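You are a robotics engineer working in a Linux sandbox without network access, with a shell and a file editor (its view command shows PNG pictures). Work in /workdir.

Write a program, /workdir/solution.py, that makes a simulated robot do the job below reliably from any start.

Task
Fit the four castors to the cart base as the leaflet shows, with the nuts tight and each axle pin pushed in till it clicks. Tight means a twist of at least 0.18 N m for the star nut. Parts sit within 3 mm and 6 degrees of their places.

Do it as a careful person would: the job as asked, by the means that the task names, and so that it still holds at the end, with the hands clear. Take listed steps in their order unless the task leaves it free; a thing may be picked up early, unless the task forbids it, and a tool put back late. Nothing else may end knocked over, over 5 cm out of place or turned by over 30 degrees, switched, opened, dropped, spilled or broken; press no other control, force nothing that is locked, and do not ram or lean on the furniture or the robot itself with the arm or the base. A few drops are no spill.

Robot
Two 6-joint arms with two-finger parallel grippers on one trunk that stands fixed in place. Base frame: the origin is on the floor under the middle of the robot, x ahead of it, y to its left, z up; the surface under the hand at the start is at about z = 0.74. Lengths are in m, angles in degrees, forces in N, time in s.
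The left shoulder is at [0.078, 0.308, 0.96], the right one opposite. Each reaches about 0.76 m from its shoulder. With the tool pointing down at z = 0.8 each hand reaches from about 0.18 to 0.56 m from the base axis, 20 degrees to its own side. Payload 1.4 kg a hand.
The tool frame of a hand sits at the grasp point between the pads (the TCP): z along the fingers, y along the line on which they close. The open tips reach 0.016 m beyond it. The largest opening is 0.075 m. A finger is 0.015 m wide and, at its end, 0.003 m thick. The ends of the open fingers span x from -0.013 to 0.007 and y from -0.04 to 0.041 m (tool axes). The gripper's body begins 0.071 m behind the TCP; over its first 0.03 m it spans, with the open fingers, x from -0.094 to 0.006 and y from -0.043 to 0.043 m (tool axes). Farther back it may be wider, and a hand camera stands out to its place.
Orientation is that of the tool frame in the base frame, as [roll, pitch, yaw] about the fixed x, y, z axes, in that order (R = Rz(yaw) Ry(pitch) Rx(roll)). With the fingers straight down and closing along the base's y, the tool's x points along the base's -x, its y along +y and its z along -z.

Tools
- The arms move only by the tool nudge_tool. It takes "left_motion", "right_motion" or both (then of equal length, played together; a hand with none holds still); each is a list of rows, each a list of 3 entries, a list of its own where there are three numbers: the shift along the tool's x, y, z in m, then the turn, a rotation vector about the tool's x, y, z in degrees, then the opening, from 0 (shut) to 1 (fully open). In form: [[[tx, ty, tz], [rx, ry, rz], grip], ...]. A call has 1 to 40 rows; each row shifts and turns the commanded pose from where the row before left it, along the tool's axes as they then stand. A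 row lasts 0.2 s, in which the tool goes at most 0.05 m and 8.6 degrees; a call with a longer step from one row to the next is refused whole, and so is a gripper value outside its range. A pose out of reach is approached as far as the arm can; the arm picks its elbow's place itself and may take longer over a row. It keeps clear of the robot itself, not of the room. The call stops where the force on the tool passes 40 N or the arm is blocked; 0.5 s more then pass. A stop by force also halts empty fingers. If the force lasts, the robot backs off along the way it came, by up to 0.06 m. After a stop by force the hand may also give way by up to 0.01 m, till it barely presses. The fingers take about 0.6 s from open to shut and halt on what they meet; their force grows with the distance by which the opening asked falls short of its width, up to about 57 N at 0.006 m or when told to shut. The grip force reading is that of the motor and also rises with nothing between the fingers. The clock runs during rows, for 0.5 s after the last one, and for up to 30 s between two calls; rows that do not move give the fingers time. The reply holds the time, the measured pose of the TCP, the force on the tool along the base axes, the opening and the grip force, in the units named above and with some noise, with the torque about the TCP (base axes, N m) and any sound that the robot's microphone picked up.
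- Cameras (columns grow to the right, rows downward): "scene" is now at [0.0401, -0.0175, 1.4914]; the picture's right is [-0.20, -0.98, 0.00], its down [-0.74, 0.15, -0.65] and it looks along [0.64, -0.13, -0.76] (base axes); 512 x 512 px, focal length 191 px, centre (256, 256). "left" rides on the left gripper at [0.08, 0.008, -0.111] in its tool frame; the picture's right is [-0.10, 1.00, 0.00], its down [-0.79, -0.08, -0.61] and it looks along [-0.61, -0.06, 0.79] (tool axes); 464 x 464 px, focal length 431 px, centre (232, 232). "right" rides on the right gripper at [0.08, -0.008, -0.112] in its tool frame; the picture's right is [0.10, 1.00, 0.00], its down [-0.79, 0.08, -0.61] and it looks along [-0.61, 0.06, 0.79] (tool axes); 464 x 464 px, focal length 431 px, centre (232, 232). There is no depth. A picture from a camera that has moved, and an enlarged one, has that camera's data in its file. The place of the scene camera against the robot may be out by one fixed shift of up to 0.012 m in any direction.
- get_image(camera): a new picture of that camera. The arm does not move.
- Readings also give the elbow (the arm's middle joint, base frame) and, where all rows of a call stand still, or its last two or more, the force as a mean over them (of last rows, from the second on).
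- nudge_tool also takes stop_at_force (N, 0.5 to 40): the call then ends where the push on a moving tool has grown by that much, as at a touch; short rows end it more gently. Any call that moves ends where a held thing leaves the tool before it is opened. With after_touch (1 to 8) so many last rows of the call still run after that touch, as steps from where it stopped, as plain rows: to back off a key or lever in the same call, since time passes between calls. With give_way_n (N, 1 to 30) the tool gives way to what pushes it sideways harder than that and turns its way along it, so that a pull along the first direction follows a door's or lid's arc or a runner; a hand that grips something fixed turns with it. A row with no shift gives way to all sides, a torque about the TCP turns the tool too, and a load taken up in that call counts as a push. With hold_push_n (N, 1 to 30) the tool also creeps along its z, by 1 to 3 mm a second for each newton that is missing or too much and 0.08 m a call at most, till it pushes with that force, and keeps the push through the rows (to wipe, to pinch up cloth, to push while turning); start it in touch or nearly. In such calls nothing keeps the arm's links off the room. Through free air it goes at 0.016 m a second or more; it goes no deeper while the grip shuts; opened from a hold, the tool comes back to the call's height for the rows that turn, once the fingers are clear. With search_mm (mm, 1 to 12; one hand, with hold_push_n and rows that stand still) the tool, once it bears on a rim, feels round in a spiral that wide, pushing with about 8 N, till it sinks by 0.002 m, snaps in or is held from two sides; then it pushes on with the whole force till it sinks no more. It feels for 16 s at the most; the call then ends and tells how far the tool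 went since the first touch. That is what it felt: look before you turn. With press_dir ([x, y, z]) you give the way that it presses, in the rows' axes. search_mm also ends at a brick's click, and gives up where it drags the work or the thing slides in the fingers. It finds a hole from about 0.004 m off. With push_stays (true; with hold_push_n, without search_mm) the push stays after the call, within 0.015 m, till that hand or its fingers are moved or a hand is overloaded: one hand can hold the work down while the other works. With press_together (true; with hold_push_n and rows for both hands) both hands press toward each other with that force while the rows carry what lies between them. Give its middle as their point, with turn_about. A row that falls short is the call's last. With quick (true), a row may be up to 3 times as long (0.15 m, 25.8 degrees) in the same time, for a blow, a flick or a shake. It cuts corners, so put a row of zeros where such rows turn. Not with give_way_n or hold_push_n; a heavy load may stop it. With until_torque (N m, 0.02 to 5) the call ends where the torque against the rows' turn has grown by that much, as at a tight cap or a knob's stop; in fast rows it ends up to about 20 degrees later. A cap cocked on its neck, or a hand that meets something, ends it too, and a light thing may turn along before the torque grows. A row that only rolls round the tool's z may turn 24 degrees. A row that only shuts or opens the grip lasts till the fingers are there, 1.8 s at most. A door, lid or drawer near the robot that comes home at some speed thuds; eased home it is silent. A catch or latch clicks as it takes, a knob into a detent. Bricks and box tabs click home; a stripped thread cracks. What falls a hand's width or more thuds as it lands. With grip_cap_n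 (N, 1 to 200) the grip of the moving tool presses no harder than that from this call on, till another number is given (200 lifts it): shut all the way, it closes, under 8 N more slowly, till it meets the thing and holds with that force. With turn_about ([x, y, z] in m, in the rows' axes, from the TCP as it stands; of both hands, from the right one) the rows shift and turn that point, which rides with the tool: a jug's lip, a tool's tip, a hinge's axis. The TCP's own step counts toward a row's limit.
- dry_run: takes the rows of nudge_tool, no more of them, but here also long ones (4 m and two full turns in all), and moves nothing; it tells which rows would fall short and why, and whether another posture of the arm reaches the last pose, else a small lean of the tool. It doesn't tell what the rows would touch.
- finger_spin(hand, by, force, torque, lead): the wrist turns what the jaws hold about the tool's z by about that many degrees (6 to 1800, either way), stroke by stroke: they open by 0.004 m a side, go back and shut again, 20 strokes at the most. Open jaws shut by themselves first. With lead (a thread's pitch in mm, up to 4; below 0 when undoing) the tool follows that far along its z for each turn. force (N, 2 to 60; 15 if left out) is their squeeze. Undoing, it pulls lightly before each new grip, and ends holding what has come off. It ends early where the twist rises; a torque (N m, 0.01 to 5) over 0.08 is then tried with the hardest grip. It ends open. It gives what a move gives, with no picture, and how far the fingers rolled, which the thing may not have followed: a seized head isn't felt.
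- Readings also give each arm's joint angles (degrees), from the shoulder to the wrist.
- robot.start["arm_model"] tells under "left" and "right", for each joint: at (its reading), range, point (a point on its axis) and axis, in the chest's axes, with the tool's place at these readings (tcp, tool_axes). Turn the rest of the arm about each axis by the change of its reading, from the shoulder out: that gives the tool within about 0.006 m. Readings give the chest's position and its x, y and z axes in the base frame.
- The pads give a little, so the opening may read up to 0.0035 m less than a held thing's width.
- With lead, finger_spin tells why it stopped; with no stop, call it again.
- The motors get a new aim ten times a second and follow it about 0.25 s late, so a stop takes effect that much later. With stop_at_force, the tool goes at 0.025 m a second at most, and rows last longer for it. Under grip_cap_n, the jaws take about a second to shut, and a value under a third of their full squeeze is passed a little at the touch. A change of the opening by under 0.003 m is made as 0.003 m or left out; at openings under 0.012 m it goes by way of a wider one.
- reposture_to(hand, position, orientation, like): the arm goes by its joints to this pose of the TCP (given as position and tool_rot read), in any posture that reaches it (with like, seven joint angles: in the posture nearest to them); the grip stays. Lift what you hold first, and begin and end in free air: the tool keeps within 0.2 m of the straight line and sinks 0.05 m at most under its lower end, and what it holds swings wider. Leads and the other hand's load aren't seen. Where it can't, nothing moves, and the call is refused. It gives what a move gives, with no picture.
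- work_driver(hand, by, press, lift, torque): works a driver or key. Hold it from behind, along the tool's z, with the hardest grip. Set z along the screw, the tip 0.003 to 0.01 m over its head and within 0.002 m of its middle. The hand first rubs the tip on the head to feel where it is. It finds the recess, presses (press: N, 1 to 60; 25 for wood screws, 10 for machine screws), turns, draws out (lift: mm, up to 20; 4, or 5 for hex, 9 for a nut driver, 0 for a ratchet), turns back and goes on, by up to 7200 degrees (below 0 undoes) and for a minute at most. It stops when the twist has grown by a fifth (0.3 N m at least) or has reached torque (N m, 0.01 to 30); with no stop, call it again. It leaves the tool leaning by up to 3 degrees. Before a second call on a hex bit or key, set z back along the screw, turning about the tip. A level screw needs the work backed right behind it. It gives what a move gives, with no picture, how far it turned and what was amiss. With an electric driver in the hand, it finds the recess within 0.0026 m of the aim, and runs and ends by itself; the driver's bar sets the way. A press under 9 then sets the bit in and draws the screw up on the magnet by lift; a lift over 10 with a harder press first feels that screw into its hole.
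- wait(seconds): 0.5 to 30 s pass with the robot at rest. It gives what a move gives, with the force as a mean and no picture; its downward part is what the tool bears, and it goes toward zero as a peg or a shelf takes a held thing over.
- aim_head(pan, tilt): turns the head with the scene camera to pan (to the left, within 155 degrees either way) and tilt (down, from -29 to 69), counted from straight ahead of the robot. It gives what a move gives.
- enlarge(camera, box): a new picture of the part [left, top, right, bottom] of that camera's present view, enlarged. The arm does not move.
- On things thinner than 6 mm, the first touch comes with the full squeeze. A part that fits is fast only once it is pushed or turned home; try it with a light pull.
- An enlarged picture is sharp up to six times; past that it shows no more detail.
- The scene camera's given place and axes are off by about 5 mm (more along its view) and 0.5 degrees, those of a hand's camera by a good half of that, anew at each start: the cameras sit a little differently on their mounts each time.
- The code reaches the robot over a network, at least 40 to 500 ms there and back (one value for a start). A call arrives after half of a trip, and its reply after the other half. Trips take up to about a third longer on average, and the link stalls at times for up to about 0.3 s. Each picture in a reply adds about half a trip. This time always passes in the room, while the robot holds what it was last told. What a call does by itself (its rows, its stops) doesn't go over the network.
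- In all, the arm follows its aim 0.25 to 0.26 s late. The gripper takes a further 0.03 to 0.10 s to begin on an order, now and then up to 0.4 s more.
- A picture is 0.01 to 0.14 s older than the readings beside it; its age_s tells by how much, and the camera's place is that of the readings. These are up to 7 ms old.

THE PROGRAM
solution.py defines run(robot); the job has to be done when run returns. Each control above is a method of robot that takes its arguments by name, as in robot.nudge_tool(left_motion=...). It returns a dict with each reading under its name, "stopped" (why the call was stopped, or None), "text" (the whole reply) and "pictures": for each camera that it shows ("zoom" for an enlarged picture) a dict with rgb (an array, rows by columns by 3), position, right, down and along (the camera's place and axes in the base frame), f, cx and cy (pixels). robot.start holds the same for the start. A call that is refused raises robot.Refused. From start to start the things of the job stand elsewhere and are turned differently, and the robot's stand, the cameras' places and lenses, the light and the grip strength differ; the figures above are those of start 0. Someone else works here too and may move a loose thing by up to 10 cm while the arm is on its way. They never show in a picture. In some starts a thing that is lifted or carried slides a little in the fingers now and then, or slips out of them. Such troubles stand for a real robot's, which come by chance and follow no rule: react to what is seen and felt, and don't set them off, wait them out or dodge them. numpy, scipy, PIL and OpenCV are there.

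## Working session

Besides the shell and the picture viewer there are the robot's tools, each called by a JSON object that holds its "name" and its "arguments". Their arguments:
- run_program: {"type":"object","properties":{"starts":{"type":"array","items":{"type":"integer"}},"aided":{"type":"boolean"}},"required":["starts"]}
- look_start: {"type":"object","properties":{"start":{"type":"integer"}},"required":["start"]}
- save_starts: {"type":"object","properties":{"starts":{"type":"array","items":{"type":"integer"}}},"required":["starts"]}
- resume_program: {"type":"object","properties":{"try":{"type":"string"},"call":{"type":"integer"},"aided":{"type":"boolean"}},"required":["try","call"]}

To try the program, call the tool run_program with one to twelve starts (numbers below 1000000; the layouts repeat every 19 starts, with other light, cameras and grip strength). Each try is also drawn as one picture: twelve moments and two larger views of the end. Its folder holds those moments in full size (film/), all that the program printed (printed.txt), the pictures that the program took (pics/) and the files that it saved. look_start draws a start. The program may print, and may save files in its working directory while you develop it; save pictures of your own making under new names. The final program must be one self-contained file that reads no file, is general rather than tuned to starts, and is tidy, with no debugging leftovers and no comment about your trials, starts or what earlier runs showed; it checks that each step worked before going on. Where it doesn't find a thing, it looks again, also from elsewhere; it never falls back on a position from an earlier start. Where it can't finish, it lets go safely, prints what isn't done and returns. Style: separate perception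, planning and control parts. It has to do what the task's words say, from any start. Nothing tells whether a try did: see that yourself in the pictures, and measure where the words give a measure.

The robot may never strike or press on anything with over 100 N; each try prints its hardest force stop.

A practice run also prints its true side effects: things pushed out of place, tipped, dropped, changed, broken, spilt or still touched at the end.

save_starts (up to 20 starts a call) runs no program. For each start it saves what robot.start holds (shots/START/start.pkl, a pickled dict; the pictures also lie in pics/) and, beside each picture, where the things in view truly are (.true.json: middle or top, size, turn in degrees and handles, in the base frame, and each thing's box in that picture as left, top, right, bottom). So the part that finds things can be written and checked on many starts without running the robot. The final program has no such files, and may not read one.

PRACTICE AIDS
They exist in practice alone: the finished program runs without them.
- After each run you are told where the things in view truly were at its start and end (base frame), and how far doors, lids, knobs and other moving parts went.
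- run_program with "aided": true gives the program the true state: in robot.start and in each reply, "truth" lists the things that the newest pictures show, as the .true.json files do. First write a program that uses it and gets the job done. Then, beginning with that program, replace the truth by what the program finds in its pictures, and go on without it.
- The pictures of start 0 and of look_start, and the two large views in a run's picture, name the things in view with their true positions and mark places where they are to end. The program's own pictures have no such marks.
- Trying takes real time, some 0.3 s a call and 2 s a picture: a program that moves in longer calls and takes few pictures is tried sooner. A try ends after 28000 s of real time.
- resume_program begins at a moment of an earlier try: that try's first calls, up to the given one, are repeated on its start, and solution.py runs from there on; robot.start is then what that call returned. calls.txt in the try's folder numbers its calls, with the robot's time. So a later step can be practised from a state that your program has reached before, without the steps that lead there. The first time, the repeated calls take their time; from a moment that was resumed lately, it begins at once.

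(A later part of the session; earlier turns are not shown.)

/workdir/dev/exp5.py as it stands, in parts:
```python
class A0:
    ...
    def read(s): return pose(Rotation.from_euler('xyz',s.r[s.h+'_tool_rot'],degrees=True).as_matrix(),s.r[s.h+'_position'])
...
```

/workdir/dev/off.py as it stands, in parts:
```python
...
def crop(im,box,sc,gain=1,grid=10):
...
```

{"name": "run_program", "arguments": {"starts": [122,123,124,125,126,127,128,129,130,131,132,133], "aided": true}}

```text
start 122: the program ran to its end; ended at 2759 s after 1699 calls; force stops 0; side effects: none; picture: runs/027_start122/film.png
truly, at the start (base frame, m): cart base middle [0.546, -0.028, 0.773], turned -90.0 degrees; bumper pad middle [0.356, 0.369, 0.753], turned 61.0 degrees; castor fork middle [0.395, 0.214, 0.771], turned -90.0 degrees; castor wheel middle [0.392, -0.247, 0.776], turned -90.0 degrees; bumper pad middle [0.478, 0.351, 0.753], turned -90.0 degrees; castor fork middle [0.477, 0.213, 0.771], turned -90.0 degrees; castor wheel middle [0.474, -0.248, 0.776], turned -90.0 degrees; bumper pad middle [0.56, 0.35, 0.753], turned -90.0 degrees; castor fork middle [0.559, 0.212, 0.771], turned -90.0 degrees; castor wheel middle [0.556, -0.248, 0.776], turned -90.0 degrees; bumper pad middle [0.676, 0.338, 0.753], turned 107.0 degrees; castor fork middle [0.641, 0.212, 0.771], turned -90.0 degrees; castor wheel middle [0.638, -0.249, 0.776], turned -90.0 degrees; star nut middle [0.449, -0.509, 0.748], turned 47.0 degrees; axle pin middle [0.396, -0.332, 0.763], turned -90.0 degrees; star nut middle [0.421, -0.429, 0.757], turned 52.0 degrees
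truly, at the end (base frame, m): cart base middle [0.429, 0.0, 0.773], turned -90.0 degrees; bumper pad middle [0.507, -0.097, 0.779], turned 91.0 degrees; castor fork middle [0.509, -0.102, 0.805], turned 90.0 degrees; castor wheel middle [0.508, -0.127, 0.817], turned -90.0 degrees; bumper pad middle [0.507, 0.098, 0.779], turned 90.0 degrees; castor fork middle [0.506, 0.103, 0.805], turned -90.0 degrees; castor wheel middle [0.507, 0.128, 0.817], turned -90.0 degrees; bumper pad middle [0.353, -0.098, 0.779], turned -90.0 degrees; castor fork middle [0.352, -0.103, 0.805], turned 92.0 degrees; castor wheel middle [0.352, -0.128, 0.817], turned -88.0 degrees; bumper pad middle [0.352, 0.096, 0.779], turned 91.0 degrees; castor fork middle [0.351, 0.101, 0.805], turned -89.0 degrees; castor wheel middle [0.351, 0.126, 0.817], turned -89.0 degrees; star nut middle [0.507, 0.068, 0.795], turned 81.0 degrees; star nut middle [0.508, -0.066, 0.795], turned 79.0 degrees; star nut middle [0.352, -0.067, 0.795], turned 115.0 degrees
pad:++++ fork:++++ nut:++++ wheel:++++ pin:++++ effort 72 1699 calls 5450 s

start 123: the program ran to its end; ended at 2697 s after 1918 calls; force stops 0; side effects: none; picture: runs/027_start123/film.png
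truly, at the start (base frame, m): cart base middle [0.545, -0.03, 0.773], turned -90.0 degrees; bumper pad middle [0.364, 0.333, 0.753], turned -159.0 degrees; castor fork middle [0.392, 0.21, 0.771], turned -90.0 degrees; castor wheel middle [0.392, -0.251, 0.776], turned -90.0 degrees; bumper pad middle [0.474, 0.348, 0.753], turned -90.0 degrees; castor fork middle [0.474, 0.21, 0.771], turned -90.0 degrees; castor wheel middle [0.474, -0.251, 0.776], turned -90.0 degrees; bumper pad middle [0.556, 0.348, 0.753], turned -90.0 degrees; castor fork middle [0.556, 0.21, 0.771], turned -90.0 degrees; castor wheel middle [0.556, -0.251, 0.776], turned -90.0 degrees; castor fork middle [0.638, 0.21, 0.771], turned -90.0 degrees; castor wheel middle [0.638, -0.251, 0.776], turned -90.0 degrees; star nut middle [0.416, -0.395, 0.757], turned -14.0 degrees; axle pin middle [0.397, -0.335, 0.763], turned -90.0 degrees; star nut middle [0.4, -0.479, 0.749], turned 156.0 degrees; axle pin middle [0.479, -0.335, 0.763], turned -90.0 degrees
truly, at the end (base frame, m): cart base middle [0.436, -0.012, 0.773], turned -90.0 degrees; bumper pad middle [0.514, -0.109, 0.779], turned 90.0 degrees; castor fork middle [0.515, -0.113, 0.805], turned 90.0 degrees; castor wheel middle [0.513, 0.116, 0.817], turned 91.0 degrees; bumper pad middle [0.512, 0.085, 0.779], turned -90.0 degrees; castor fork middle [0.512, 0.091, 0.805], turned -90.0 degrees; castor wheel middle [0.515, -0.138, 0.817], turned -90.0 degrees; bumper pad middle [0.358, -0.109, 0.779], turned -89.0 degrees; castor fork middle [0.358, -0.115, 0.805], turned 91.0 degrees; castor wheel middle [0.357, -0.14, 0.817], turned -89.0 degrees; bumper pad middle [0.357, 0.084, 0.779], turned -90.0 degrees; castor fork middle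 [0.356, 0.09, 0.805], turned -90.0 degrees; castor wheel middle [0.357, 0.115, 0.817], turned -90.0 degrees; star nut middle [0.358, -0.079, 0.795], turned -127.0 degrees; star nut middle [0.513, 0.056, 0.795], turned -157.0 degrees; star nut middle [0.514, -0.078, 0.795], turned 169.0 degrees
pad:++++ fork:++++ nut:++++ wheel:++++ pin:++++ effort 91 1918 calls 5652 s

start 124: the program ran to its end; ended at 3377 s after 1818 calls; force stops 0; side effects: none; picture: runs/027_start124/film.png
truly, at the start (base frame, m): cart base middle [0.545, 0.07, 0.773], turned -90.0 degrees; bumper pad middle [0.392, 0.448, 0.753], turned -90.0 degrees; castor fork middle [0.392, 0.31, 0.771], turned -90.0 degrees; castor wheel middle [0.392, -0.151, 0.776], turned -90.0 degrees; bumper pad middle [0.474, 0.448, 0.753], turned -90.0 degrees; castor fork middle [0.474, 0.31, 0.771], turned -90.0 degrees; castor wheel middle [0.474, -0.151, 0.776], turned -90.0 degrees; bumper pad middle [0.556, 0.448, 0.753], turned -90.0 degrees; castor fork middle [0.556, 0.31, 0.771], turned -90.0 degrees; castor wheel middle [0.556, -0.151, 0.776], turned -90.0 degrees; castor fork middle [0.638, 0.31, 0.771], turned -90.0 degrees; castor wheel middle [0.638, -0.151, 0.776], turned -90.0 degrees; star nut middle [0.476, -0.381, 0.749], turned -150.0 degrees; axle pin middle [0.397, -0.235, 0.763], turned -90.0 degrees; star nut middle [0.521, -0.288, 0.757], turned -46.0 degrees; star nut middle [0.388, -0.363, 0.757], turned 171.0 degrees
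truly, at the end (base frame, m): cart base middle [0.416, 0.1, 0.773], turned -88.0 degrees; bumper pad middle [0.497, 0.006, 0.779], turned 92.0 degrees; castor fork middle [0.498, 0.001, 0.805], turned 93.0 degrees; castor wheel middle [0.498, -0.024, 0.817], turned -87.0 degrees; bumper pad middle [0.491, 0.199, 0.779], turned -88.0 degrees; castor fork middle [0.49, 0.205, 0.805], turned -88.0 degrees; castor wheel middle [0.49, 0.23, 0.817], turned -88.0 degrees; bumper pad middle [0.341, 0.001, 0.779], turned -88.0 degrees; castor fork middle [0.342, -0.005, 0.805], turned 93.0 degrees; castor wheel middle [0.342, -0.03, 0.817], turned -87.0 degrees; bumper pad middle [0.335, 0.195, 0.779], turned -89.0 degrees; castor fork middle [0.335, 0.2, 0.805], turned -89.0 degrees; castor wheel middle [0.336, 0.225, 0.817], turned -89.0 degrees; star nut middle [0.492, 0.169, 0.795], turned -58.0 degrees; star nut middle [0.34, 0.03, 0.795], turned -117.0 degrees; star nut middle [0.496, 0.035, 0.795], turned -165.0 degrees
pad:++++ fork:++++ nut:++++ wheel:++++ pin:++++ effort 69 1818 calls 6673 s

start 125: the program ran to its end; ended at 2487 s after 1671 calls; force stops 0; side effects: none; picture: runs/027_start125/film.png
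truly, at the start (base frame, m): cart base middle [0.545, -0.03, 0.773], turned -90.0 degrees; bumper pad middle [0.392, 0.348, 0.753], turned -90.0 degrees; castor fork middle [0.392, 0.21, 0.771], turned -90.0 degrees; castor wheel middle [0.392, -0.251, 0.776], turned -90.0 degrees; bumper pad middle [0.474, 0.348, 0.753], turned -90.0 degrees; castor fork middle [0.474, 0.21, 0.771], turned -90.0 degrees; castor wheel middle [0.474, -0.251, 0.776], turned -90.0 degrees; bumper pad middle [0.556, 0.348, 0.753], turned -90.0 degrees; castor fork middle [0.556, 0.21, 0.771], turned -90.0 degrees; castor wheel middle [0.556, -0.251, 0.776], turned -90.0 degrees; bumper pad middle [0.681, 0.315, 0.753], turned -179.0 degrees; castor fork middle [0.638, 0.21, 0.771], turned -90.0 degrees; castor wheel middle [0.638, -0.251, 0.776], turned -90.0 degrees; star nut middle [0.512, -0.469, 0.757], turned -43.0 degrees; axle pin middle [0.397, -0.335, 0.763], turned -90.0 degrees; star nut middle [0.412, -0.485, 0.748], turned -170.0 degrees
truly, at the end (base frame, m): cart base middle [0.427, -0.004, 0.773], turned -90.0 degrees; bumper pad middle [0.504, -0.101, 0.779], turned 90.0 degrees; castor fork middle [0.506, -0.106, 0.805], turned 90.0 degrees; castor wheel middle [0.505, -0.131, 0.817], turned -90.0 degrees; bumper pad middle [0.506, 0.093, 0.779], turned -90.0 degrees; castor fork middle [0.504, 0.099, 0.805], turned -90.0 degrees; castor wheel middle [0.505, 0.124, 0.817], turned -90.0 degrees; bumper pad middle [0.35, -0.101, 0.779], turned -90.0 degrees; castor fork middle [0.35, -0.106, 0.805], turned 90.0 degrees; castor wheel middle [0.349, -0.131, 0.817], turned -90.0 degrees; bumper pad middle [0.35, 0.094, 0.779], turned 90.0 degrees; castor fork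 middle [0.348, 0.099, 0.805], turned -90.0 degrees; castor wheel middle [0.349, 0.124, 0.817], turned -90.0 degrees; star nut middle [0.505, 0.063, 0.795], turned -8.0 degrees; star nut middle [0.505, -0.071, 0.795], turned -130.0 degrees; star nut middle [0.349, -0.071, 0.795], turned -145.0 degrees
pad:++++ fork:++++ nut:++++ wheel:++++ pin:++++ effort 111 1671 calls 4996 s

start 126: the program ran to its end; ended at 1733 s after 1086 calls; force stops 0; side effects: none; picture: runs/027_start126/film.png
truly, at the start (base frame, m): cart base middle [0.542, -0.05, 0.773], turned 95.0 degrees; bumper pad middle [0.359, 0.359, 0.753], turned 57.0 degrees; castor fork middle [0.392, 0.21, 0.771], turned -90.0 degrees; castor wheel middle [0.392, -0.251, 0.776], turned -90.0 degrees; bumper pad middle [0.474, 0.348, 0.753], turned -90.0 degrees; castor fork middle [0.474, 0.21, 0.771], turned -90.0 degrees; castor wheel middle [0.474, -0.251, 0.776], turned -90.0 degrees; bumper pad middle [0.556, 0.348, 0.753], turned -90.0 degrees; castor fork middle [0.556, 0.21, 0.771], turned -90.0 degrees; castor wheel middle [0.556, -0.251, 0.776], turned -90.0 degrees; bumper pad middle [0.638, 0.348, 0.753], turned -90.0 degrees; castor fork middle [0.638, 0.21, 0.771], turned -90.0 degrees; castor wheel middle [0.638, -0.251, 0.776], turned -90.0 degrees; star nut middle [0.421, -0.429, 0.757], turned 166.0 degrees; axle pin middle [0.397, -0.335, 0.763], turned -90.0 degrees; star nut middle [0.328, -0.46, 0.751], turned -59.0 degrees
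truly, at the end (base frame, m): cart base middle [0.431, -0.014, 0.773], turned 90.0 degrees; bumper pad middle [0.509, -0.112, 0.779], turned 90.0 degrees; castor fork middle [0.509, -0.117, 0.805], turned 90.0 degrees; castor wheel middle [0.392, -0.251, 0.776], turned -90.0 degrees; bumper pad middle [0.509, 0.083, 0.779], turned 90.0 degrees; castor fork middle [0.432, -0.057, 0.797], turned 24.0 degrees; castor wheel middle [0.474, -0.251, 0.776], turned -90.0 degrees; bumper pad middle [0.354, -0.112, 0.779], turned 92.0 degrees; castor fork middle [0.509, 0.087, 0.805], turned -90.0 degrees; castor wheel middle [0.556, -0.251, 0.776], turned -90.0 degrees; bumper pad middle [0.353, 0.082, 0.779], turned 90.0 degrees; castor fork middle [0.353, -0.117, 0.805], turned 90.0 degrees; castor wheel middle [0.638, -0.251, 0.776], turned -90.0 degrees; star nut middle [0.421, -0.429, 0.757], turned 166.0 degrees; axle pin middle [0.397, -0.336, 0.763], turned -88.0 degrees; star nut middle [0.328, -0.46, 0.751], turned -59.0 degrees
FAILED things look different from near by
pad:++++ fork:++-+ nut:---- wheel:---- pin:---- effort 91 1086 calls 2955 s

start 127: the program ran to its end; ended at 3499 s after 2565 calls; force stops 0; side effects: none; picture: runs/027_start127/film.png
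truly, at the start (base frame, m): cart base middle [0.545, -0.03, 0.773], turned -90.0 degrees; bumper pad middle [0.396, 0.358, 0.753], turned -100.0 degrees; castor fork middle [0.392, 0.21, 0.771], turned -90.0 degrees; castor wheel middle [0.392, -0.251, 0.776], turned -90.0 degrees; bumper pad middle [0.474, 0.348, 0.753], turned -90.0 degrees; castor fork middle [0.474, 0.21, 0.771], turned -90.0 degrees; castor wheel middle [0.474, -0.251, 0.776], turned -90.0 degrees; bumper pad middle [0.556, 0.348, 0.753], turned -90.0 degrees; castor fork middle [0.556, 0.21, 0.771], turned -90.0 degrees; castor wheel middle [0.556, -0.251, 0.776], turned -90.0 degrees; bumper pad middle [0.673, 0.37, 0.753], turned -44.0 degrees; castor fork middle [0.638, 0.21, 0.771], turned -90.0 degrees; castor wheel middle [0.638, -0.251, 0.776], turned -90.0 degrees; star nut middle [0.404, -0.456, 0.757], turned 11.0 degrees; axle pin middle [0.397, -0.335, 0.763], turned -90.0 degrees; star nut middle [0.331, -0.458, 0.752], turned -43.0 degrees
truly, at the end (base frame, m): cart base middle [0.402, -0.006, 0.773], turned -79.0 degrees; bumper pad middle [0.496, -0.087, 0.779], turned -79.0 degrees; castor fork middle [0.498, -0.092, 0.805], turned 100.0 degrees; castor wheel middle [0.502, -0.117, 0.817], turned -80.0 degrees; bumper pad middle [0.462, 0.103, 0.779], turned 101.0 degrees; castor fork middle [0.46, 0.109, 0.805], turned -80.0 degrees; castor wheel middle [0.456, 0.134, 0.817], turned -80.0 degrees; bumper pad middle [0.343, -0.115, 0.779], turned 100.0 degrees; castor fork middle [0.345, -0.121, 0.805], turned 100.0 degrees; castor wheel middle [0.349, -0.145, 0.817], turned -80.0 degrees; bumper pad middle [0.309, 0.075, 0.779], turned -79.0 degrees; castor fork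 middle [0.306, 0.081, 0.805], turned -80.0 degrees; castor wheel middle [0.303, 0.105, 0.817], turned -79.0 degrees; star nut middle [0.467, 0.074, 0.795], turned 54.0 degrees; star nut middle [0.491, -0.057, 0.795], turned 160.0 degrees; axle pin middle [0.448, 0.133, 0.818], turned -80.0 degrees
tion.py", line 2449, in call
    if s.n > CAP[0] or time.time() - s.t0 > CAP[1]: raise SystemError('cap')
                                                    ^^^^^^^^^^^^^^^^^^^^^^^^
SystemError: cap

pad:++++ fork:++++ nut:++++ wheel:++++ pin:++++ effort 93 2565 calls 7500 s

start 128: the program ran to its end; ended at 2551 s after 1816 calls; force stops 0; side effects: none; picture: runs/027_start128/film.png
truly, at the start (base frame, m): cart base middle [0.545, -0.03, 0.773], turned -90.0 degrees; bumper pad middle [0.392, 0.348, 0.753], turned -90.0 degrees; castor fork middle [0.392, 0.21, 0.771], turned -90.0 degrees; castor wheel middle [0.392, -0.251, 0.776], turned -90.0 degrees; bumper pad middle [0.474, 0.348, 0.753], turned -90.0 degrees; castor fork middle [0.474, 0.21, 0.771], turned -90.0 degrees; castor wheel middle [0.474, -0.251, 0.776], turned -90.0 degrees; bumper pad middle [0.556, 0.348, 0.753], turned -90.0 degrees; castor fork middle [0.556, 0.21, 0.771], turned -90.0 degrees; castor wheel middle [0.556, -0.251, 0.776], turned -90.0 degrees; bumper pad middle [0.655, 0.318, 0.753], turned 21.0 degrees; castor fork middle [0.638, 0.21, 0.771], turned -90.0 degrees; castor wheel middle [0.638, -0.251, 0.776], turned -90.0 degrees; star nut middle [0.411, -0.504, 0.748], turned -16.0 degrees; axle pin middle [0.397, -0.335, 0.763], turned -90.0 degrees; star nut middle [0.537, -0.483, 0.751], turned -66.0 degrees
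truly, at the end (base frame, m): cart base middle [0.424, -0.026, 0.773], turned -90.0 degrees; bumper pad middle [0.503, -0.124, 0.779], turned -90.0 degrees; castor fork middle [0.503, -0.129, 0.805], turned 90.0 degrees; castor wheel middle [0.502, -0.154, 0.817], turned -90.0 degrees; bumper pad middle [0.503, 0.072, 0.779], turned 90.0 degrees; castor fork middle [0.501, 0.077, 0.805], turned -90.0 degrees; castor wheel middle [0.346, 0.101, 0.817], turned 90.0 degrees; bumper pad middle [0.346, -0.122, 0.779], turned -91.0 degrees; castor fork middle [0.346, -0.128, 0.805], turned 91.0 degrees; castor wheel middle [0.502, 0.102, 0.817], turned -90.0 degrees; bumper pad middle [0.345, 0.072, 0.779], turned -90.0 degrees; castor fork middle [0.345, 0.076, 0.805], turned -90.0 degrees; castor wheel middle [0.345, -0.153, 0.817], turned -89.0 degrees; star nut middle [0.502, -0.093, 0.795], turned 35.0 degrees; star nut middle [0.346, -0.093, 0.795], turned 11.0 degrees; star nut middle [0.502, 0.041, 0.795], turned -2.0 degrees
pad:++++ fork:++++ nut:++++ wheel:++++ pin:++++ effort 93 1816 calls 5339 s

start 129: the program ran to its end; ended at 2369 s after 1589 calls; force stops 0; side effects: none; picture: runs/027_start129/film.png
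truly, at the start (base frame, m): cart base middle [0.545, -0.03, 0.773], turned -90.0 degrees; bumper pad middle [0.36, 0.363, 0.753], turned 172.0 degrees; castor fork middle [0.392, 0.21, 0.771], turned -90.0 degrees; castor wheel middle [0.392, -0.251, 0.776], turned -90.0 degrees; bumper pad middle [0.474, 0.348, 0.753], turned -90.0 degrees; castor fork middle [0.474, 0.21, 0.771], turned -90.0 degrees; castor wheel middle [0.474, -0.251, 0.776], turned -90.0 degrees; bumper pad middle [0.556, 0.348, 0.753], turned -90.0 degrees; castor fork middle [0.556, 0.21, 0.771], turned -90.0 degrees; castor wheel middle [0.556, -0.251, 0.776], turned -90.0 degrees; bumper pad middle [0.638, 0.348, 0.753], turned -90.0 degrees; castor fork middle [0.638, 0.21, 0.771], turned -90.0 degrees; castor wheel middle [0.638, -0.251, 0.776], turned -90.0 degrees; star nut middle [0.4, -0.376, 0.757], turned -62.0 degrees; star nut middle [0.484, -0.376, 0.757], turned -143.0 degrees; axle pin middle [0.479, -0.335, 0.763], turned -90.0 degrees
truly, at the end (base frame, m): cart base middle [0.433, -0.007, 0.773], turned -89.0 degrees; bumper pad middle [0.513, -0.102, 0.779], turned 91.0 degrees; castor fork middle [0.513, -0.108, 0.805], turned 91.0 degrees; castor wheel middle [0.513, -0.133, 0.817], turned -89.0 degrees; bumper pad middle [0.509, 0.091, 0.779], turned 91.0 degrees; castor fork middle [0.509, 0.097, 0.805], turned -89.0 degrees; castor wheel middle [0.354, 0.119, 0.817], turned 92.0 degrees; bumper pad middle [0.356, -0.105, 0.779], turned 91.0 degrees; castor fork middle [0.357, -0.11, 0.805], turned 91.0 degrees; castor wheel middle [0.51, 0.122, 0.817], turned -89.0 degrees; bumper pad middle [0.354, 0.089, 0.779], turned 91.0 degrees; castor fork middle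 [0.354, 0.094, 0.805], turned -88.0 degrees; castor wheel middle [0.356, -0.135, 0.817], turned -89.0 degrees; star nut middle [0.512, -0.073, 0.795], turned 153.0 degrees; star nut middle [0.356, -0.075, 0.795], turned -161.0 degrees; star nut middle [0.51, 0.061, 0.795], turned -159.0 degrees
pad:++++ fork:++++ nut:++++ wheel:++++ pin:++++ effort 65 1589 calls 4817 s

start 130: the program ran to its end; ended at 3282 s after 2165 calls; force stops 0; side effects: none; picture: runs/027_start130/film.png
truly, at the start (base frame, m): cart base middle [0.545, 0.02, 0.773], turned -90.0 degrees; bumper pad middle [0.392, 0.398, 0.753], turned -90.0 degrees; castor fork middle [0.392, 0.26, 0.771], turned -90.0 degrees; castor wheel middle [0.392, -0.201, 0.776], turned -90.0 degrees; bumper pad middle [0.474, 0.398, 0.753], turned -90.0 degrees; castor fork middle [0.474, 0.26, 0.771], turned -90.0 degrees; castor wheel middle [0.474, -0.201, 0.776], turned -90.0 degrees; bumper pad middle [0.556, 0.398, 0.753], turned -90.0 degrees; castor fork middle [0.556, 0.26, 0.771], turned -90.0 degrees; castor wheel middle [0.556, -0.201, 0.776], turned -90.0 degrees; castor fork middle [0.638, 0.26, 0.771], turned -90.0 degrees; castor wheel middle [0.638, -0.201, 0.776], turned -90.0 degrees; star nut middle [0.41, -0.323, 0.757], turned 147.0 degrees; axle pin middle [0.397, -0.285, 0.763], turned -90.0 degrees; star nut middle [0.347, -0.454, 0.748], turned -106.0 degrees; star nut middle [0.501, -0.433, 0.752], turned -8.0 degrees
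truly, at the end (base frame, m): cart base middle [0.426, 0.013, 0.773], turned -90.0 degrees; bumper pad middle [0.505, -0.083, 0.779], turned 91.0 degrees; castor fork middle [0.505, -0.089, 0.805], turned 90.0 degrees; castor wheel middle [0.504, -0.114, 0.817], turned -90.0 degrees; bumper pad middle [0.504, 0.11, 0.779], turned 90.0 degrees; castor fork middle [0.503, 0.116, 0.805], turned -90.0 degrees; castor wheel middle [0.503, 0.141, 0.817], turned -90.0 degrees; bumper pad middle [0.348, -0.084, 0.779], turned 90.0 degrees; castor fork middle [0.349, -0.09, 0.805], turned 91.0 degrees; castor wheel middle [0.349, -0.115, 0.817], turned -89.0 degrees; bumper pad middle [0.347, 0.11, 0.779], turned 89.0 degrees; castor fork middle [0.347, 0.114, 0.805], turned -88.0 degrees; castor wheel middle [0.347, 0.139, 0.817], turned -88.0 degrees; star nut middle [0.503, 0.081, 0.795], turned 172.0 degrees; star nut middle [0.504, -0.053, 0.795], turned 105.0 degrees; star nut middle [0.348, 0.079, 0.795], turned -54.0 degrees
pad:++++ fork:++++ nut:++++ wheel:++++ pin:++++ effort 96 2165 calls 6799 s

start 131: the program ran to its end; ended at 2456 s after 1649 calls; force stops 0; side effects: none; picture: runs/027_start131/film.png
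truly, at the start (base frame, m): cart base middle [0.545, -0.03, 0.773], turned -90.0 degrees; bumper pad middle [0.353, 0.356, 0.753], turned -70.0 degrees; castor fork middle [0.392, 0.21, 0.771], turned -90.0 degrees; castor wheel middle [0.392, -0.251, 0.776], turned -90.0 degrees; bumper pad middle [0.474, 0.348, 0.753], turned -90.0 degrees; castor fork middle [0.474, 0.21, 0.771], turned -90.0 degrees; castor wheel middle [0.474, -0.251, 0.776], turned -90.0 degrees; bumper pad middle [0.556, 0.348, 0.753], turned -90.0 degrees; castor fork middle [0.556, 0.21, 0.771], turned -90.0 degrees; castor wheel middle [0.556, -0.251, 0.776], turned -90.0 degrees; bumper pad middle [0.638, 0.348, 0.753], turned -90.0 degrees; castor fork middle [0.638, 0.21, 0.771], turned -90.0 degrees; castor wheel middle [0.638, -0.251, 0.776], turned -90.0 degrees; star nut middle [0.357, -0.454, 0.757], turned -171.0 degrees; axle pin middle [0.397, -0.335, 0.763], turned -90.0 degrees; star nut middle [0.344, -0.296, 0.757], turned -117.0 degrees
truly, at the end (base frame, m): cart base middle [0.43, -0.005, 0.773], turned -90.0 degrees; bumper pad middle [0.508, -0.103, 0.779], turned -90.0 degrees; castor fork middle [0.508, -0.108, 0.805], turned 90.0 degrees; castor wheel middle [0.507, -0.133, 0.817], turned -90.0 degrees; bumper pad middle [0.508, 0.091, 0.779], turned 90.0 degrees; castor fork middle [0.508, 0.097, 0.805], turned -90.0 degrees; castor wheel middle [0.509, 0.122, 0.817], turned -90.0 degrees; bumper pad middle [0.352, -0.102, 0.779], turned 90.0 degrees; castor fork middle [0.352, -0.108, 0.805], turned 91.0 degrees; castor wheel middle [0.351, -0.133, 0.817], turned -89.0 degrees; bumper pad middle [0.353, 0.091, 0.779], turned -90.0 degrees; castor fork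 middle [0.352, 0.096, 0.805], turned -90.0 degrees; castor wheel middle [0.353, 0.121, 0.817], turned -90.0 degrees; star nut middle [0.508, 0.061, 0.795], turned -126.0 degrees; star nut middle [0.508, -0.073, 0.795], turned -140.0 degrees; star nut middle [0.352, -0.072, 0.795], turned 82.0 degrees
pad:++++ fork:++++ nut:++++ wheel:++++ pin:++++ effort 80 1649 calls 5038 s

start 132: the program ran to its end; ended at 2379 s after 1744 calls; force stops 0; side effects: none; picture: runs/027_start132/film.png
truly, at the start (base frame, m): cart base middle [0.544, 0.019, 0.773], turned -90.0 degrees; bumper pad middle [0.359, 0.408, 0.753], turned 172.0 degrees; castor fork middle [0.391, 0.259, 0.771], turned -90.0 degrees; castor wheel middle [0.392, -0.202, 0.776], turned -90.0 degrees; bumper pad middle [0.472, 0.397, 0.753], turned -90.0 degrees; castor fork middle [0.473, 0.259, 0.771], turned -90.0 degrees; castor wheel middle [0.474, -0.202, 0.776], turned -90.0 degrees; bumper pad middle [0.554, 0.397, 0.753], turned -90.0 degrees; castor fork middle [0.555, 0.259, 0.771], turned -90.0 degrees; castor wheel middle [0.556, -0.201, 0.776], turned -90.0 degrees; bumper pad middle [0.664, 0.414, 0.753], turned 50.0 degrees; castor fork middle [0.637, 0.259, 0.771], turned -90.0 degrees; castor wheel middle [0.638, -0.201, 0.776], turned -90.0 degrees; star nut middle [0.51, -0.404, 0.757], turned -6.0 degrees; axle pin middle [0.397, -0.286, 0.763], turned -90.0 degrees; star nut middle [0.331, -0.317, 0.751], turned 130.0 degrees
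truly, at the end (base frame, m): cart base middle [0.424, 0.016, 0.773], turned -89.0 degrees; bumper pad middle [0.504, -0.078, 0.779], turned 92.0 degrees; castor fork middle [0.505, -0.084, 0.805], turned 91.0 degrees; castor wheel middle [0.505, -0.109, 0.817], turned -89.0 degrees; bumper pad middle [0.499, 0.116, 0.779], turned 91.0 degrees; castor fork middle [0.499, 0.121, 0.805], turned -89.0 degrees; castor wheel middle [0.499, 0.146, 0.817], turned -89.0 degrees; bumper pad middle [0.348, -0.082, 0.779], turned 92.0 degrees; castor fork middle [0.349, -0.088, 0.805], turned 93.0 degrees; castor wheel middle [0.349, -0.113, 0.817], turned -87.0 degrees; bumper pad middle [0.343, 0.111, 0.779], turned -89.0 degrees; castor fork middle [0.343, 0.116, 0.805], turned -88.0 degrees; castor wheel middle [0.343, 0.141, 0.817], turned -88.0 degrees; star nut middle [0.5, 0.085, 0.795], turned 10.0 degrees; star nut middle [0.344, 0.081, 0.795], turned 65.0 degrees; star nut middle [0.504, -0.049, 0.795], turned 24.0 degrees
pad:++++ fork:++++ nut:++++ wheel:++++ pin:++++ effort 62 1744 calls 4946 s

start 133: the program ran to its end; ended at 2141 s after 1362 calls; force stops 0; side effects: none; picture: runs/027_start133/film.png
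truly, at the start (base frame, m): cart base middle [0.545, -0.08, 0.773], turned -90.0 degrees; bumper pad middle [0.37, 0.287, 0.753], turned 104.0 degrees; castor fork middle [0.392, 0.16, 0.771], turned -90.0 degrees; castor wheel middle [0.392, -0.301, 0.776], turned -90.0 degrees; bumper pad middle [0.474, 0.298, 0.753], turned -90.0 degrees; castor fork middle [0.474, 0.16, 0.771], turned -90.0 degrees; castor wheel middle [0.474, -0.301, 0.776], turned -90.0 degrees; bumper pad middle [0.556, 0.298, 0.753], turned -90.0 degrees; castor fork middle [0.556, 0.16, 0.771], turned -90.0 degrees; castor wheel middle [0.556, -0.301, 0.776], turned -90.0 degrees; bumper pad middle [0.638, 0.298, 0.753], turned -90.0 degrees; castor fork middle [0.638, 0.16, 0.771], turned -90.0 degrees; castor wheel middle [0.638, -0.301, 0.776], turned -90.0 degrees; star nut middle [0.465, -0.471, 0.757], turned 172.0 degrees; axle pin middle [0.397, -0.385, 0.763], turned -90.0 degrees; axle pin middle [0.479, -0.385, 0.763], turned -90.0 degrees
truly, at the end (base frame, m): cart base middle [0.422, -0.101, 0.773], turned -90.0 degrees; bumper pad middle [0.501, -0.198, 0.779], turned 90.0 degrees; castor fork middle [0.343, 0.001, 0.805], turned -90.0 degrees; castor wheel middle [0.392, -0.301, 0.776], turned -90.0 degrees; bumper pad middle [0.499, -0.003, 0.779], turned 90.0 degrees; castor fork middle [0.5, -0.202, 0.805], turned 91.0 degrees; castor wheel middle [0.474, -0.301, 0.776], turned -90.0 degrees; bumper pad middle [0.344, -0.198, 0.779], turned 90.0 degrees; castor fork middle [0.499, 0.001, 0.805], turned -90.0 degrees; castor wheel middle [0.556, -0.301, 0.776], turned -90.0 degrees; bumper pad middle [0.343, -0.004, 0.779], turned 90.0 degrees; castor fork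 middle [0.344, -0.203, 0.805], turned 90.0 degrees; castor wheel middle [0.41, -0.081, 0.802], turned -59.0 degrees; star nut middle [0.5, -0.167, 0.795], turned -45.0 degrees; axle pin middle [0.397, -0.386, 0.763], turned -88.0 degrees; star nut middle [0.5, -0.033, 0.795], turned 55.0 degrees
FAILED the nut is no longer where it was
pad:++++ fork:++++ nut:++-+ wheel:---- pin:---- effort 114 1362 calls 3809 s
```

```bash
cd /workdir && cp -r src src027 && ls runs/027_start122 | head -30 | tr '\n' ' '; cat dev/audit.py | head -40; python3 dev/audit.py 027 2>&1 | cut -c1-220 | head -60
```

```text
calls.pkl calls.txt calls01.pkl calls02.pkl calls03.pkl film film.png fits log.txt pics printed.txt solution.py state_0047.pkl state_0183.pkl state_0240.pkl state_0301.pkl state_0397.pkl state_0478.pkl state_0520.pkl state_0557.pkl state_0624.pkl state_0739.pkl state_0881.pkl state_1003.pkl state_1189.pkl state_1234.pkl state_1313.pkl state_1359.pkl state_1415.pkl state_1497.pkl import re,glob,sys,numpy as np
from collections import defaultdict
run=sys.argv[1]
for f in sorted(glob.glob('runs/%s_*/log.txt'%run)):
    step=None;D=defaultdict(list);S=[]
    for l in open(f):
        w=l.split()
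        if len(w)<2: continue
        if w[1]=='=====': step=w[2]
        if w[1]=='look' and step and any(x.startswith('base*') for x in w):
            k=dict(fork='pad',nut='fork',pin='wheel').get(step)
            v=[float(x.split(':')[1]) for x in w[2:] if k and x.startswith(k+':')]
            if v: D[k]+=[(min(v),w[0])]
        if w[1]=='survey' and step:
            k=step
            S.append(k+w[0]+' '.join(x.split(':')[1][1:] for x in w[2:] if x.startswith(k+':')))
    print(f[5:17],{k:(len(v),sorted(v)[:3]) for k,v in D.items()});print('     ',' | '.join(S)[:420])
027_start122 {'pad': (4, [(0.57, '[597]'), (0.66, '[496]'), (0.68, '[450]')]), 'fork': (10, [(0.37, '[920]'), (0.4, '[1107]'), (0.45, '[862]')]), 'wheel': (8, [(0.03, '[1626]'), (0.15, '[1682]'), (0.21, '[1543]')])}
      pad[397].83 .82 .82 .79 | fork[579].68 .71 .61 .70 | fork[624].70 .62 .63 .72 | nut[1189].59 .63 .65 .68 | wheel[1415].65 .78 .54 .72 | pin[1699].67 .70 .81 .81
027_start123 {'pad': (11, [(0.23, '[474]'), (0.27, '[427]'), (0.6, '[583]')]), 'fork': (8, [(0.41, '[1112]'), (0.44, '[852]'), (0.48, '[877]')]), 'wheel': (8, [(0.2, '[1763]'), (0.26, '[1901]'), (0.28, '[1708]')])}
      pad[341].81 .82 .81 .76 | fork[836].65 .72 .82 .65 | nut[1392].61 .61 .62 .74 | wheel[1414].75 .73 .74 .72 | wheel[1636].61 .65 .71 .72 | pin[1918].73 .68 .79 .81
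027_start124 {'pad': (4, [(0.55, '[576]'), (0.74, '[538]'), (0.78, '[348]')]), 'fork': (9, [(0.45, '[1047]'), (0.49, '[1098]'), (0.52, '[1121]')]), 'wheel': (6, [(0.13, '[1801]'), (0.19, '[1606]'), (0.21, '[1773]')])}
      pad[275].84 .81 .84 .81 | fork[691].74 .77 .57 .71 | nut[862].70 .76 .77 .73 | nut[1334].72 .53 .71 .64 | wheel[1534].67 .71 .66 .77 | pin[1818].73 .73 .83 .80
027_start125 {'pad': (4, [(0.58, '[353]'), (0.72, '[313]'), (0.77, '[401]')]), 'fork': (8, [(0.45, '[663]'), (0.55, '[522]'), (0.57, '[501]')]), 'wheel': (17, [(0.07, '[1654]'), (0.2, '[1417]'), (0.21, '[1390]')])}
      pad[267].80 .79 .80 .81 | fork[485].60 .74 .86 .70 | nut[1014].63 .42 .69 .69 | wheel[1232].54 .42 .67 .76 | wheel[1239].58 .60 .68 .77 | wheel[1289].61 .64 .68 .77 | pin[1671].70 .67 .76 .83
027_start126 {'pad': (3, [(0.19, '[756]'), (0.53, '[875]'), (0.57, '[795]')])}
      pad[672].81 .80 .82 .80 | fork[740].58 .59 .14 .47 | fork[904].72 .75 .51 .61 | fork[933].73 .76 .49 .64 | fork[961].49 .72 .72 .63 | fork[980].73 .71 .45 .63 | fork[1030].46 .73 .73 .63 | fork[1068].46 .72 .69 .63
027_start127 {'pad': (11, [(0.43, '[1076]'), (0.56, '[929]'), (0.57, '[1022]')]), 'fork': (11, [(0.05, '[1892]'), (0.16, '[1849]'), (0.28, '[1754]')]), 'wheel': (10, [(0.05, '[2377]'), (0.12, '[2346]'), (0.2, '[2542]')])
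      pad[832].84 .85 .82 .79 | fork[1464].83 .76 .82 .80 | nut[1898].45 .66 .47 | nut[2043].58 .56 .68 .59 | wheel[2231].52 .62 .76 .71
027_start128 {'pad': (3, [(0.49, '[578]'), (0.59, '[533]'), (0.73, '[705]')]), 'fork': (8, [(0.39, '[790]'), (0.4, '[1020]'), (0.4, '[1154]')]), 'wheel': (8, [(0.09, '[1651]'), (0.19, '[1727]'), (0.22, '[1593]')])}
      pad[466].81 .82 .82 .83 | fork[517].67 .72 .69 .59 | fork[735].73 .80 .77 .78 | nut[1239].63 .60 .66 .70 | wheel[1320].65 .76 .75 .76 | wheel[1506].69 .57 .67 .65 | pin[1816].72 .77 .80 .82
027_start129 {'pad': (4, [(0.39, '[405]'), (0.72, '[495]'), (0.73, '[355]')]), 'fork': (8, [(0.39, '[988]'), (0.44, '[733]'), (0.56, '[610]')]), 'wheel': (8, [(0.16, '[1517]'), (0.18, '[1379]'), (0.18, '[1434]')])}
      pad[309].83 .81 .82 .82 | fork[573].72 .87 .88 .73 | nut[1073].55 .68 .50 .63 | wheel[1309].62 .61 .66 .67 | pin[1589].67 .71 .82 .81
027_start130 {'pad': (4, [(0.57, '[340]'), (0.75, '[438]'), (0.78, '[300]')]), 'fork': (19, [(0.26, '[900]'), (0.27, '[748]'), (0.28, '[1565]')]), 'wheel': (10, [(0.09, '[1922]'), (0.17, '[2148]'), (0.23, '[2117]')])}
      pad[254].82 .79 .82 .80 | fork[466].78 .74 .74 .74 | nut[729].72 .70 .74 | nut[1115].66 .72 .72 .45 | nut[1125].69 .73 .72 .47 | nut[1645].72 .72 .70 .65 | wheel[1849].54 .53 .64 .75 | pin[1941].76 .72 .69 .84 | pi
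027_start131 {'pad': (4, [(0.4, '[453]'), (0.63, '[349]'), (0.63, '[388]')]), 'fork': (8, [(0.29, '[987]'), (0.38, '[840]'), (0.5, '[598]')]), 'wheel': (10, [(0.11, '[1362]'), (0.17, '[1440]'), (0.18, '[1522]')])}
      pad[303].81 .80 .81 .81 | fork[559].67 .81 .80 .65 | nut[1099].65 .64 .67 .67 | wheel[1291].59 .58 .72 .65 | pin[1649].69 .68 .77 .82
027_start132 {'pad': (5, [(0.51, '[473]'), (0.63, '[571]'), (0.7, '[413]')]), 'fork': (10, [(0.4, '[1173]'), (0.44, '[1024]'), (0.48, '[933]')]), 'wheel': (7, [(0.13, '[1586]'), (0.19, '[1727]'), (0.22, '[1529]')])}
      pad[315].80 .79 .77 .80 | fork[598].72 .73 .69 .73 | nut[1254].66 .68 .72 .62 | wheel[1457].66 .67 .70 .71 | pin[1744].72 .70 .78 .82
027_start133 {'pad': (4, [(0.51, '[538]'), (0.71, '[499]'), (0.74, '[688]')]), 'fork': (6, [(0.5, '[752]'), (0.52, '[871]'), (0.54, '[1018]')])}
      pad[448].80 .84 .84 .77 | fork[670].60 .67 .66 .71 | fork[716].75 .70 .69 .72 | nut[855].70 .73 .73 .73 | nut[1157].70 .69 .61 | nut[1191].70 .70 .62 | nut[1235].71 .71 .63 | nut[1275].71 .71 .62 | nut[1285].73 .70
```

```bash
cd /workdir && for s in 122 123 124 125 126 127 128 129 130 131 132 133; do echo "== $s"; grep -h TROUBLE runs/027_start$s/log.txt | sed 's/ \[(.*//; s/ \[\]$//' | sed 's/TROUBLE //' | cut -c1-60 | tr '\n' ';' | cut -c1-900; echo; done
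```

```text
== 122
[572] the hand was stopped on its way;[573] the fork slipped out;

== 123
[430] the pad had to be checked;[477] the pad had to be checked;[1230] the fingers did not get hold of the nut;[1407] the hand was stopped on its way;[1408] the wheel slipped out;

== 124
[856] the nut is no longer where it was;

== 125
[442] the fingers did not get hold of the fork;[884] the hand was stopped on its way;[1234] the wheel does not sit in its place;[1528] the fingers did not get hold of the pin;[1547] the hand was stopped as it came near;[1553] the hand was stopped as it came near;[1559] the hand was stopped as it came near;[1565] the hand was stopped as it came near;[1571] the hand was stopped as it came near;[1577] the hand was stopped as it came near;[1583] the hand was stopped as it came near;[1589] the hand was stopped as it came near;[1595] the hand was stopped as it came near;

== 126
[904] no fork can be got at;[927] the fork is no longer where it was;[951] the fingers did not get hold of the fork;[956] the fork is no longer where it was;[972] things look different from near by;[980] no fork can be got at;[1030] no fork can be got at;[1048] the fingers did not get hold of the fork;[1059] things look different from near by;[1068] no fork can be got at;[1081] things look different from near by;

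== 127
[1203] the fingers did not get hold of the fork;[1845] the nut was not in sight;[1892] the base is no longer where it was;[2329] things look different from near by;

== 128
[510] the hand was stopped on its way;[511] the fork slipped out;[1253] the fingers did not get hold of the wheel;[1313] the hand was stopped as it rose;[1314] the wheel slipped out;[1519] the fingers did not get hold of the pin;[1752] things look different from near by;

== 129
[1133] the fingers did not get hold of the wheel;

== 130
[723] the nut is no longer where it was;[976] the nut was not in sight;[1016] the nut was not in sight;[1085] the nut was not in sight;[1109] the nut does not sit in its place;[1120] the nut is no longer where it was;[1936] the pin is no longer where it was;

== 131
[189] the fingers did not get hold of the pad;[941] the fingers did not get hold of the nut;[1553] the fingers did not get hold of the pin;[1572] the hand was stopped as it came near;

== 132

== 133
[670] no fork can be got at;[848] the hand was stopped on its way;[849] the nut slipped out;[1149] the fingers did not get hold of the nut;[1152] the nut is no longer where it was;[1183] the fingers did not get hold of the nut;[1186] the nut is no longer where it was;[1210] the fingers did not get hold of the nut;[1227] the fingers did not get hold of the nut;[1230] the nut is no longer where it was;[1269] the nut is no longer where it was;[1280] the nut is no longer where it was;[1290] the nut is no longer where it was;[1324] the fingers did not get hold of the nut;[1328] the nut is no longer where it was;[1352] the nut is no longer where it was;
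```

```bash
cd /workdir; for s in 122 123 124 125 127 128 129 130 131 132; do echo "== $s"; grep -h "squeezed" runs/027_start$s/log.txt | cut -c1-60 | tr '\n' ';'; echo; python3 - <<E
import re
L=open('runs/027_start$s/log.txt').read().split('\n')
out=[];cur=[]
for i,l in enumerate(L):
    if '  wrench' in l: cur.append(float(l.split()[2]))
    elif cur and 'nut height' in l: out.append((cur,l.split('seen')[1].strip()));cur=[]
print('   ',out)
E
done
```

```text
== 122
[1495] squeezed gap 45.1 True;[1552] squeezed gap 45.1 True;[1635] squeezed gap 45.1 True;[1691] squeezed gap 45.1 True;
    [([0.29, 0.34, 0.38, 0.43, 0.47], '[-0.94  0.06  0.49]'), ([0.24, 0.29, 0.37, 0.35, 0.44, 0.48], '[-0.22 -0.23  1.92]'), ([0.24, 0.52, 0.46, 0.57], '[ 0.28 -0.52  0.09]'), ([0.18, 0.28, 0.34, 0.32, 0.4, 0.45], '[-0.08 -0.06  0.66]'), ([0.18, 0.34, 0.41, 0.4, 0.45], '[-0.08 -0.11  0.94]')]
== 123
[1717] squeezed gap 45.3 True;[1772] squeezed gap 45.3 True;[1855] squeezed gap 45.1 True;[1910] squeezed gap 45.3 True;
    [([0.38, 0.51, 0.51, 0.49], '[-0.76 -0.22  1.37]'), ([0.2, 0.31, 0.4, 0.41, 0.47], '[-0.43 -0.66  1.1 ]'), ([0.2, 0.34, 0.42, 0.39, 0.39, 0.45], '[-0.07 -0.12  0.7 ]'), ([0.18, 0.36, 0.36, 0.37, 0.4, 0.45], '[-0.19 -0.16  0.37]')]
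== 124
[1615] squeezed gap 45.2 True;[1669] squeezed gap 45.2 True;[1753] squeezed gap 45.2 True;[1810] squeezed gap 45.2 True;
    [([0.16, 0.33, 0.34, 0.39, 0.43, 0.48], '[-0.01 -0.17  0.79]'), ([0.25, 0.37, 0.43, 0.47], '[ 0.15 -0.19  0.58]'), ([0.26, 0.33, 0.33, 0.44, 0.47], '[0.39 0.31 1.12]'), ([0.27, 0.32, 0.34, 0.36, 0.43, 0.48], '[-0.05 -0.11  0.78]')]
== 125
[1371] squeezed gap 45.4 True;[1426] squeezed gap 45.1 True;[1512] squeezed gap 45.4 True;[1663] squeezed gap 45.4 True;
    [([0.21, 0.3, 0.31, 0.41, 0.44], '[-0.07  0.02  0.72]'), ([0.18, 0.31, 0.31, 0.37, 0.32, 0.13, 0.12], '[-0.02 -0.04  0.38]'), ([0.19, 0.39, 0.43, 0.54], '[ 0.03 -0.08  0.39]'), ([0.16, 0.34, 0.29, 0.41, 0.36, 0.39, 0.37], '[ 0.06 -0.07  0.7 ]'), ([0.17, 0.3, 0.36, 0.35, 0.4, 0.46], '[ 0.06 -0.53 -1.94]')]
== 127
[2319] squeezed gap 45.2 True;[2416] squeezed gap 45.2 True;[2501] squeezed gap 45.2 True;[2559] squeezed gap 45.2 True;
    [([0.19, 0.27, 0.3, 0.4, 0.37, 0.45, 0.44], '[-0.02  0.07  0.21]'), ([0.17, 0.3, 0.32, 0.35, 0.4, 0.39, 0.49], '[-0.38 -0.39  1.92]'), ([0.22, 0.53, 0.54, 0.56], '[ 0.63 -1.15 -0.82]'), ([0.19, 0.26, 0.3, 0.39, 0.36, 0.37, 0.46], '[-0.58 -0.82  0.19]'), ([0.2, 0.33, 0.35, 0.43, 0.43], '[-0.28 -0.35  0.32]')]
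== 128
[1602] squeezed gap 45.1 True;[1660] squeezed gap 45.2 True;[1742] squeezed gap 45.2 True;[1808] squeezed gap 45.2 True;
    [([0.25, 0.33, 0.39, 0.36, 0.41, 0.45], '[-0.74 -0.13  1.11]'), ([0.27, 0.3, 0.4, 0.44], '[0.1  0.2  1.07]'), ([0.22, 0.3, 0.32, 0.37, 0.4, 0.47], '[-0.07 -0.03  0.11]'), ([0.21, 0.29, 0.38, 0.36, 0.39, 0.46], '[-0.05  0.25  0.44]')]
== 129
[1388] squeezed gap 45.1 True;[1443] squeezed gap 45.1 True;[1526] squeezed gap 45.1 True;[1581] squeezed gap 45.4 True;
    [([0.2, 0.27, 0.33, 0.34, 0.41, 0.44], '[-0.25  0.02 -0.96]'), ([0.19, 0.36, 0.36, 0.37, 0.46, 0.48], '[-0.35 -0.52  1.28]'), ([0.26, 0.32, 0.4, 0.42, 0.39, 0.45], '[-0.03 -0.16  0.52]'), ([0.2, 0.34, 0.33, 0.35, 0.44, 0.43], '[ 0.1  -0.37  0.29]')]
== 130
[1931] squeezed gap 45.2 True;[1995] squeezed gap 45.2 True;[2079] squeezed gap 45.2 True;[2157] squeezed gap 45.2 True;
    [([0.21, 0.3, 0.32, 0.35, 0.41, 0.43, 0.42], '[-0.09 -0.06  0.51]'), ([0.27, 0.39, 0.42, 0.43], '[ 0.23 -0.4   0.13]'), ([0.24, 0.43, 0.47, 0.62], '[ 0.1  -0.07  0.68]'), ([0.25, 0.35, 0.37, 0.41, 0.46], '[ 0.47 -0.18  0.49]')]
== 131
[1371] squeezed gap 45.2 True;[1449] squeezed gap 45.2 True;[1537] squeezed gap 45.2 True;[1641] squeezed gap 45.2 True;
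    [([0.22, 0.33, 0.34, 0.4, 0.42, 0.45], '[-0.08 -0.01  0.5 ]'), ([0.22, 0.37, 0.39, 0.4, 0.48], '[ 0.35 -0.48 -0.11]'), ([0.21, 0.37, 0.35, 0.4, 0.42, 0.51], '[-0.15  0.36  0.39]'), ([0.21, 0.3, 0.37, 0.42, 0.39, 0.43, 0.49], '[ 0.13 -0.02  0.46]')]
== 132
[1538] squeezed gap 45.4 True;[1595] squeezed gap 45.1 True;[1682] squeezed gap 45.1 True;[1736] squeezed gap 45.1 True;
    [([0.19, 0.26, 0.33, 0.38, 0.45, 0.49], '[-0.2  -0.01  1.03]'), ([0.25, 0.32, 0.37, 0.4, 0.42, 0.49], '[ 0.24 -0.53  1.58]'), ([0.44, 0.6, 0.59, 0.61], '[ 0.09 -0.16  0.53]'), ([0.23, 0.33, 0.38, 0.41, 0.41, 0.43, 0.51], '[-0.01 -0.03  0.28]'), ([0.33, 0.37, 0.38, 0.42, 0.44], '[-0.07  0.23  0.25]')]
```

```bash
cd /workdir && python3 -c "
from PIL import Image
im=Image.open('runs/027_start122/film.png');print(im.size)
w,h=im.size
im.crop((0,int(h*0.5),w,h)).resize((1200,int(1200*h*.5/w))).save('pics/m.png')"
```

```text
(1280, 1000)
```

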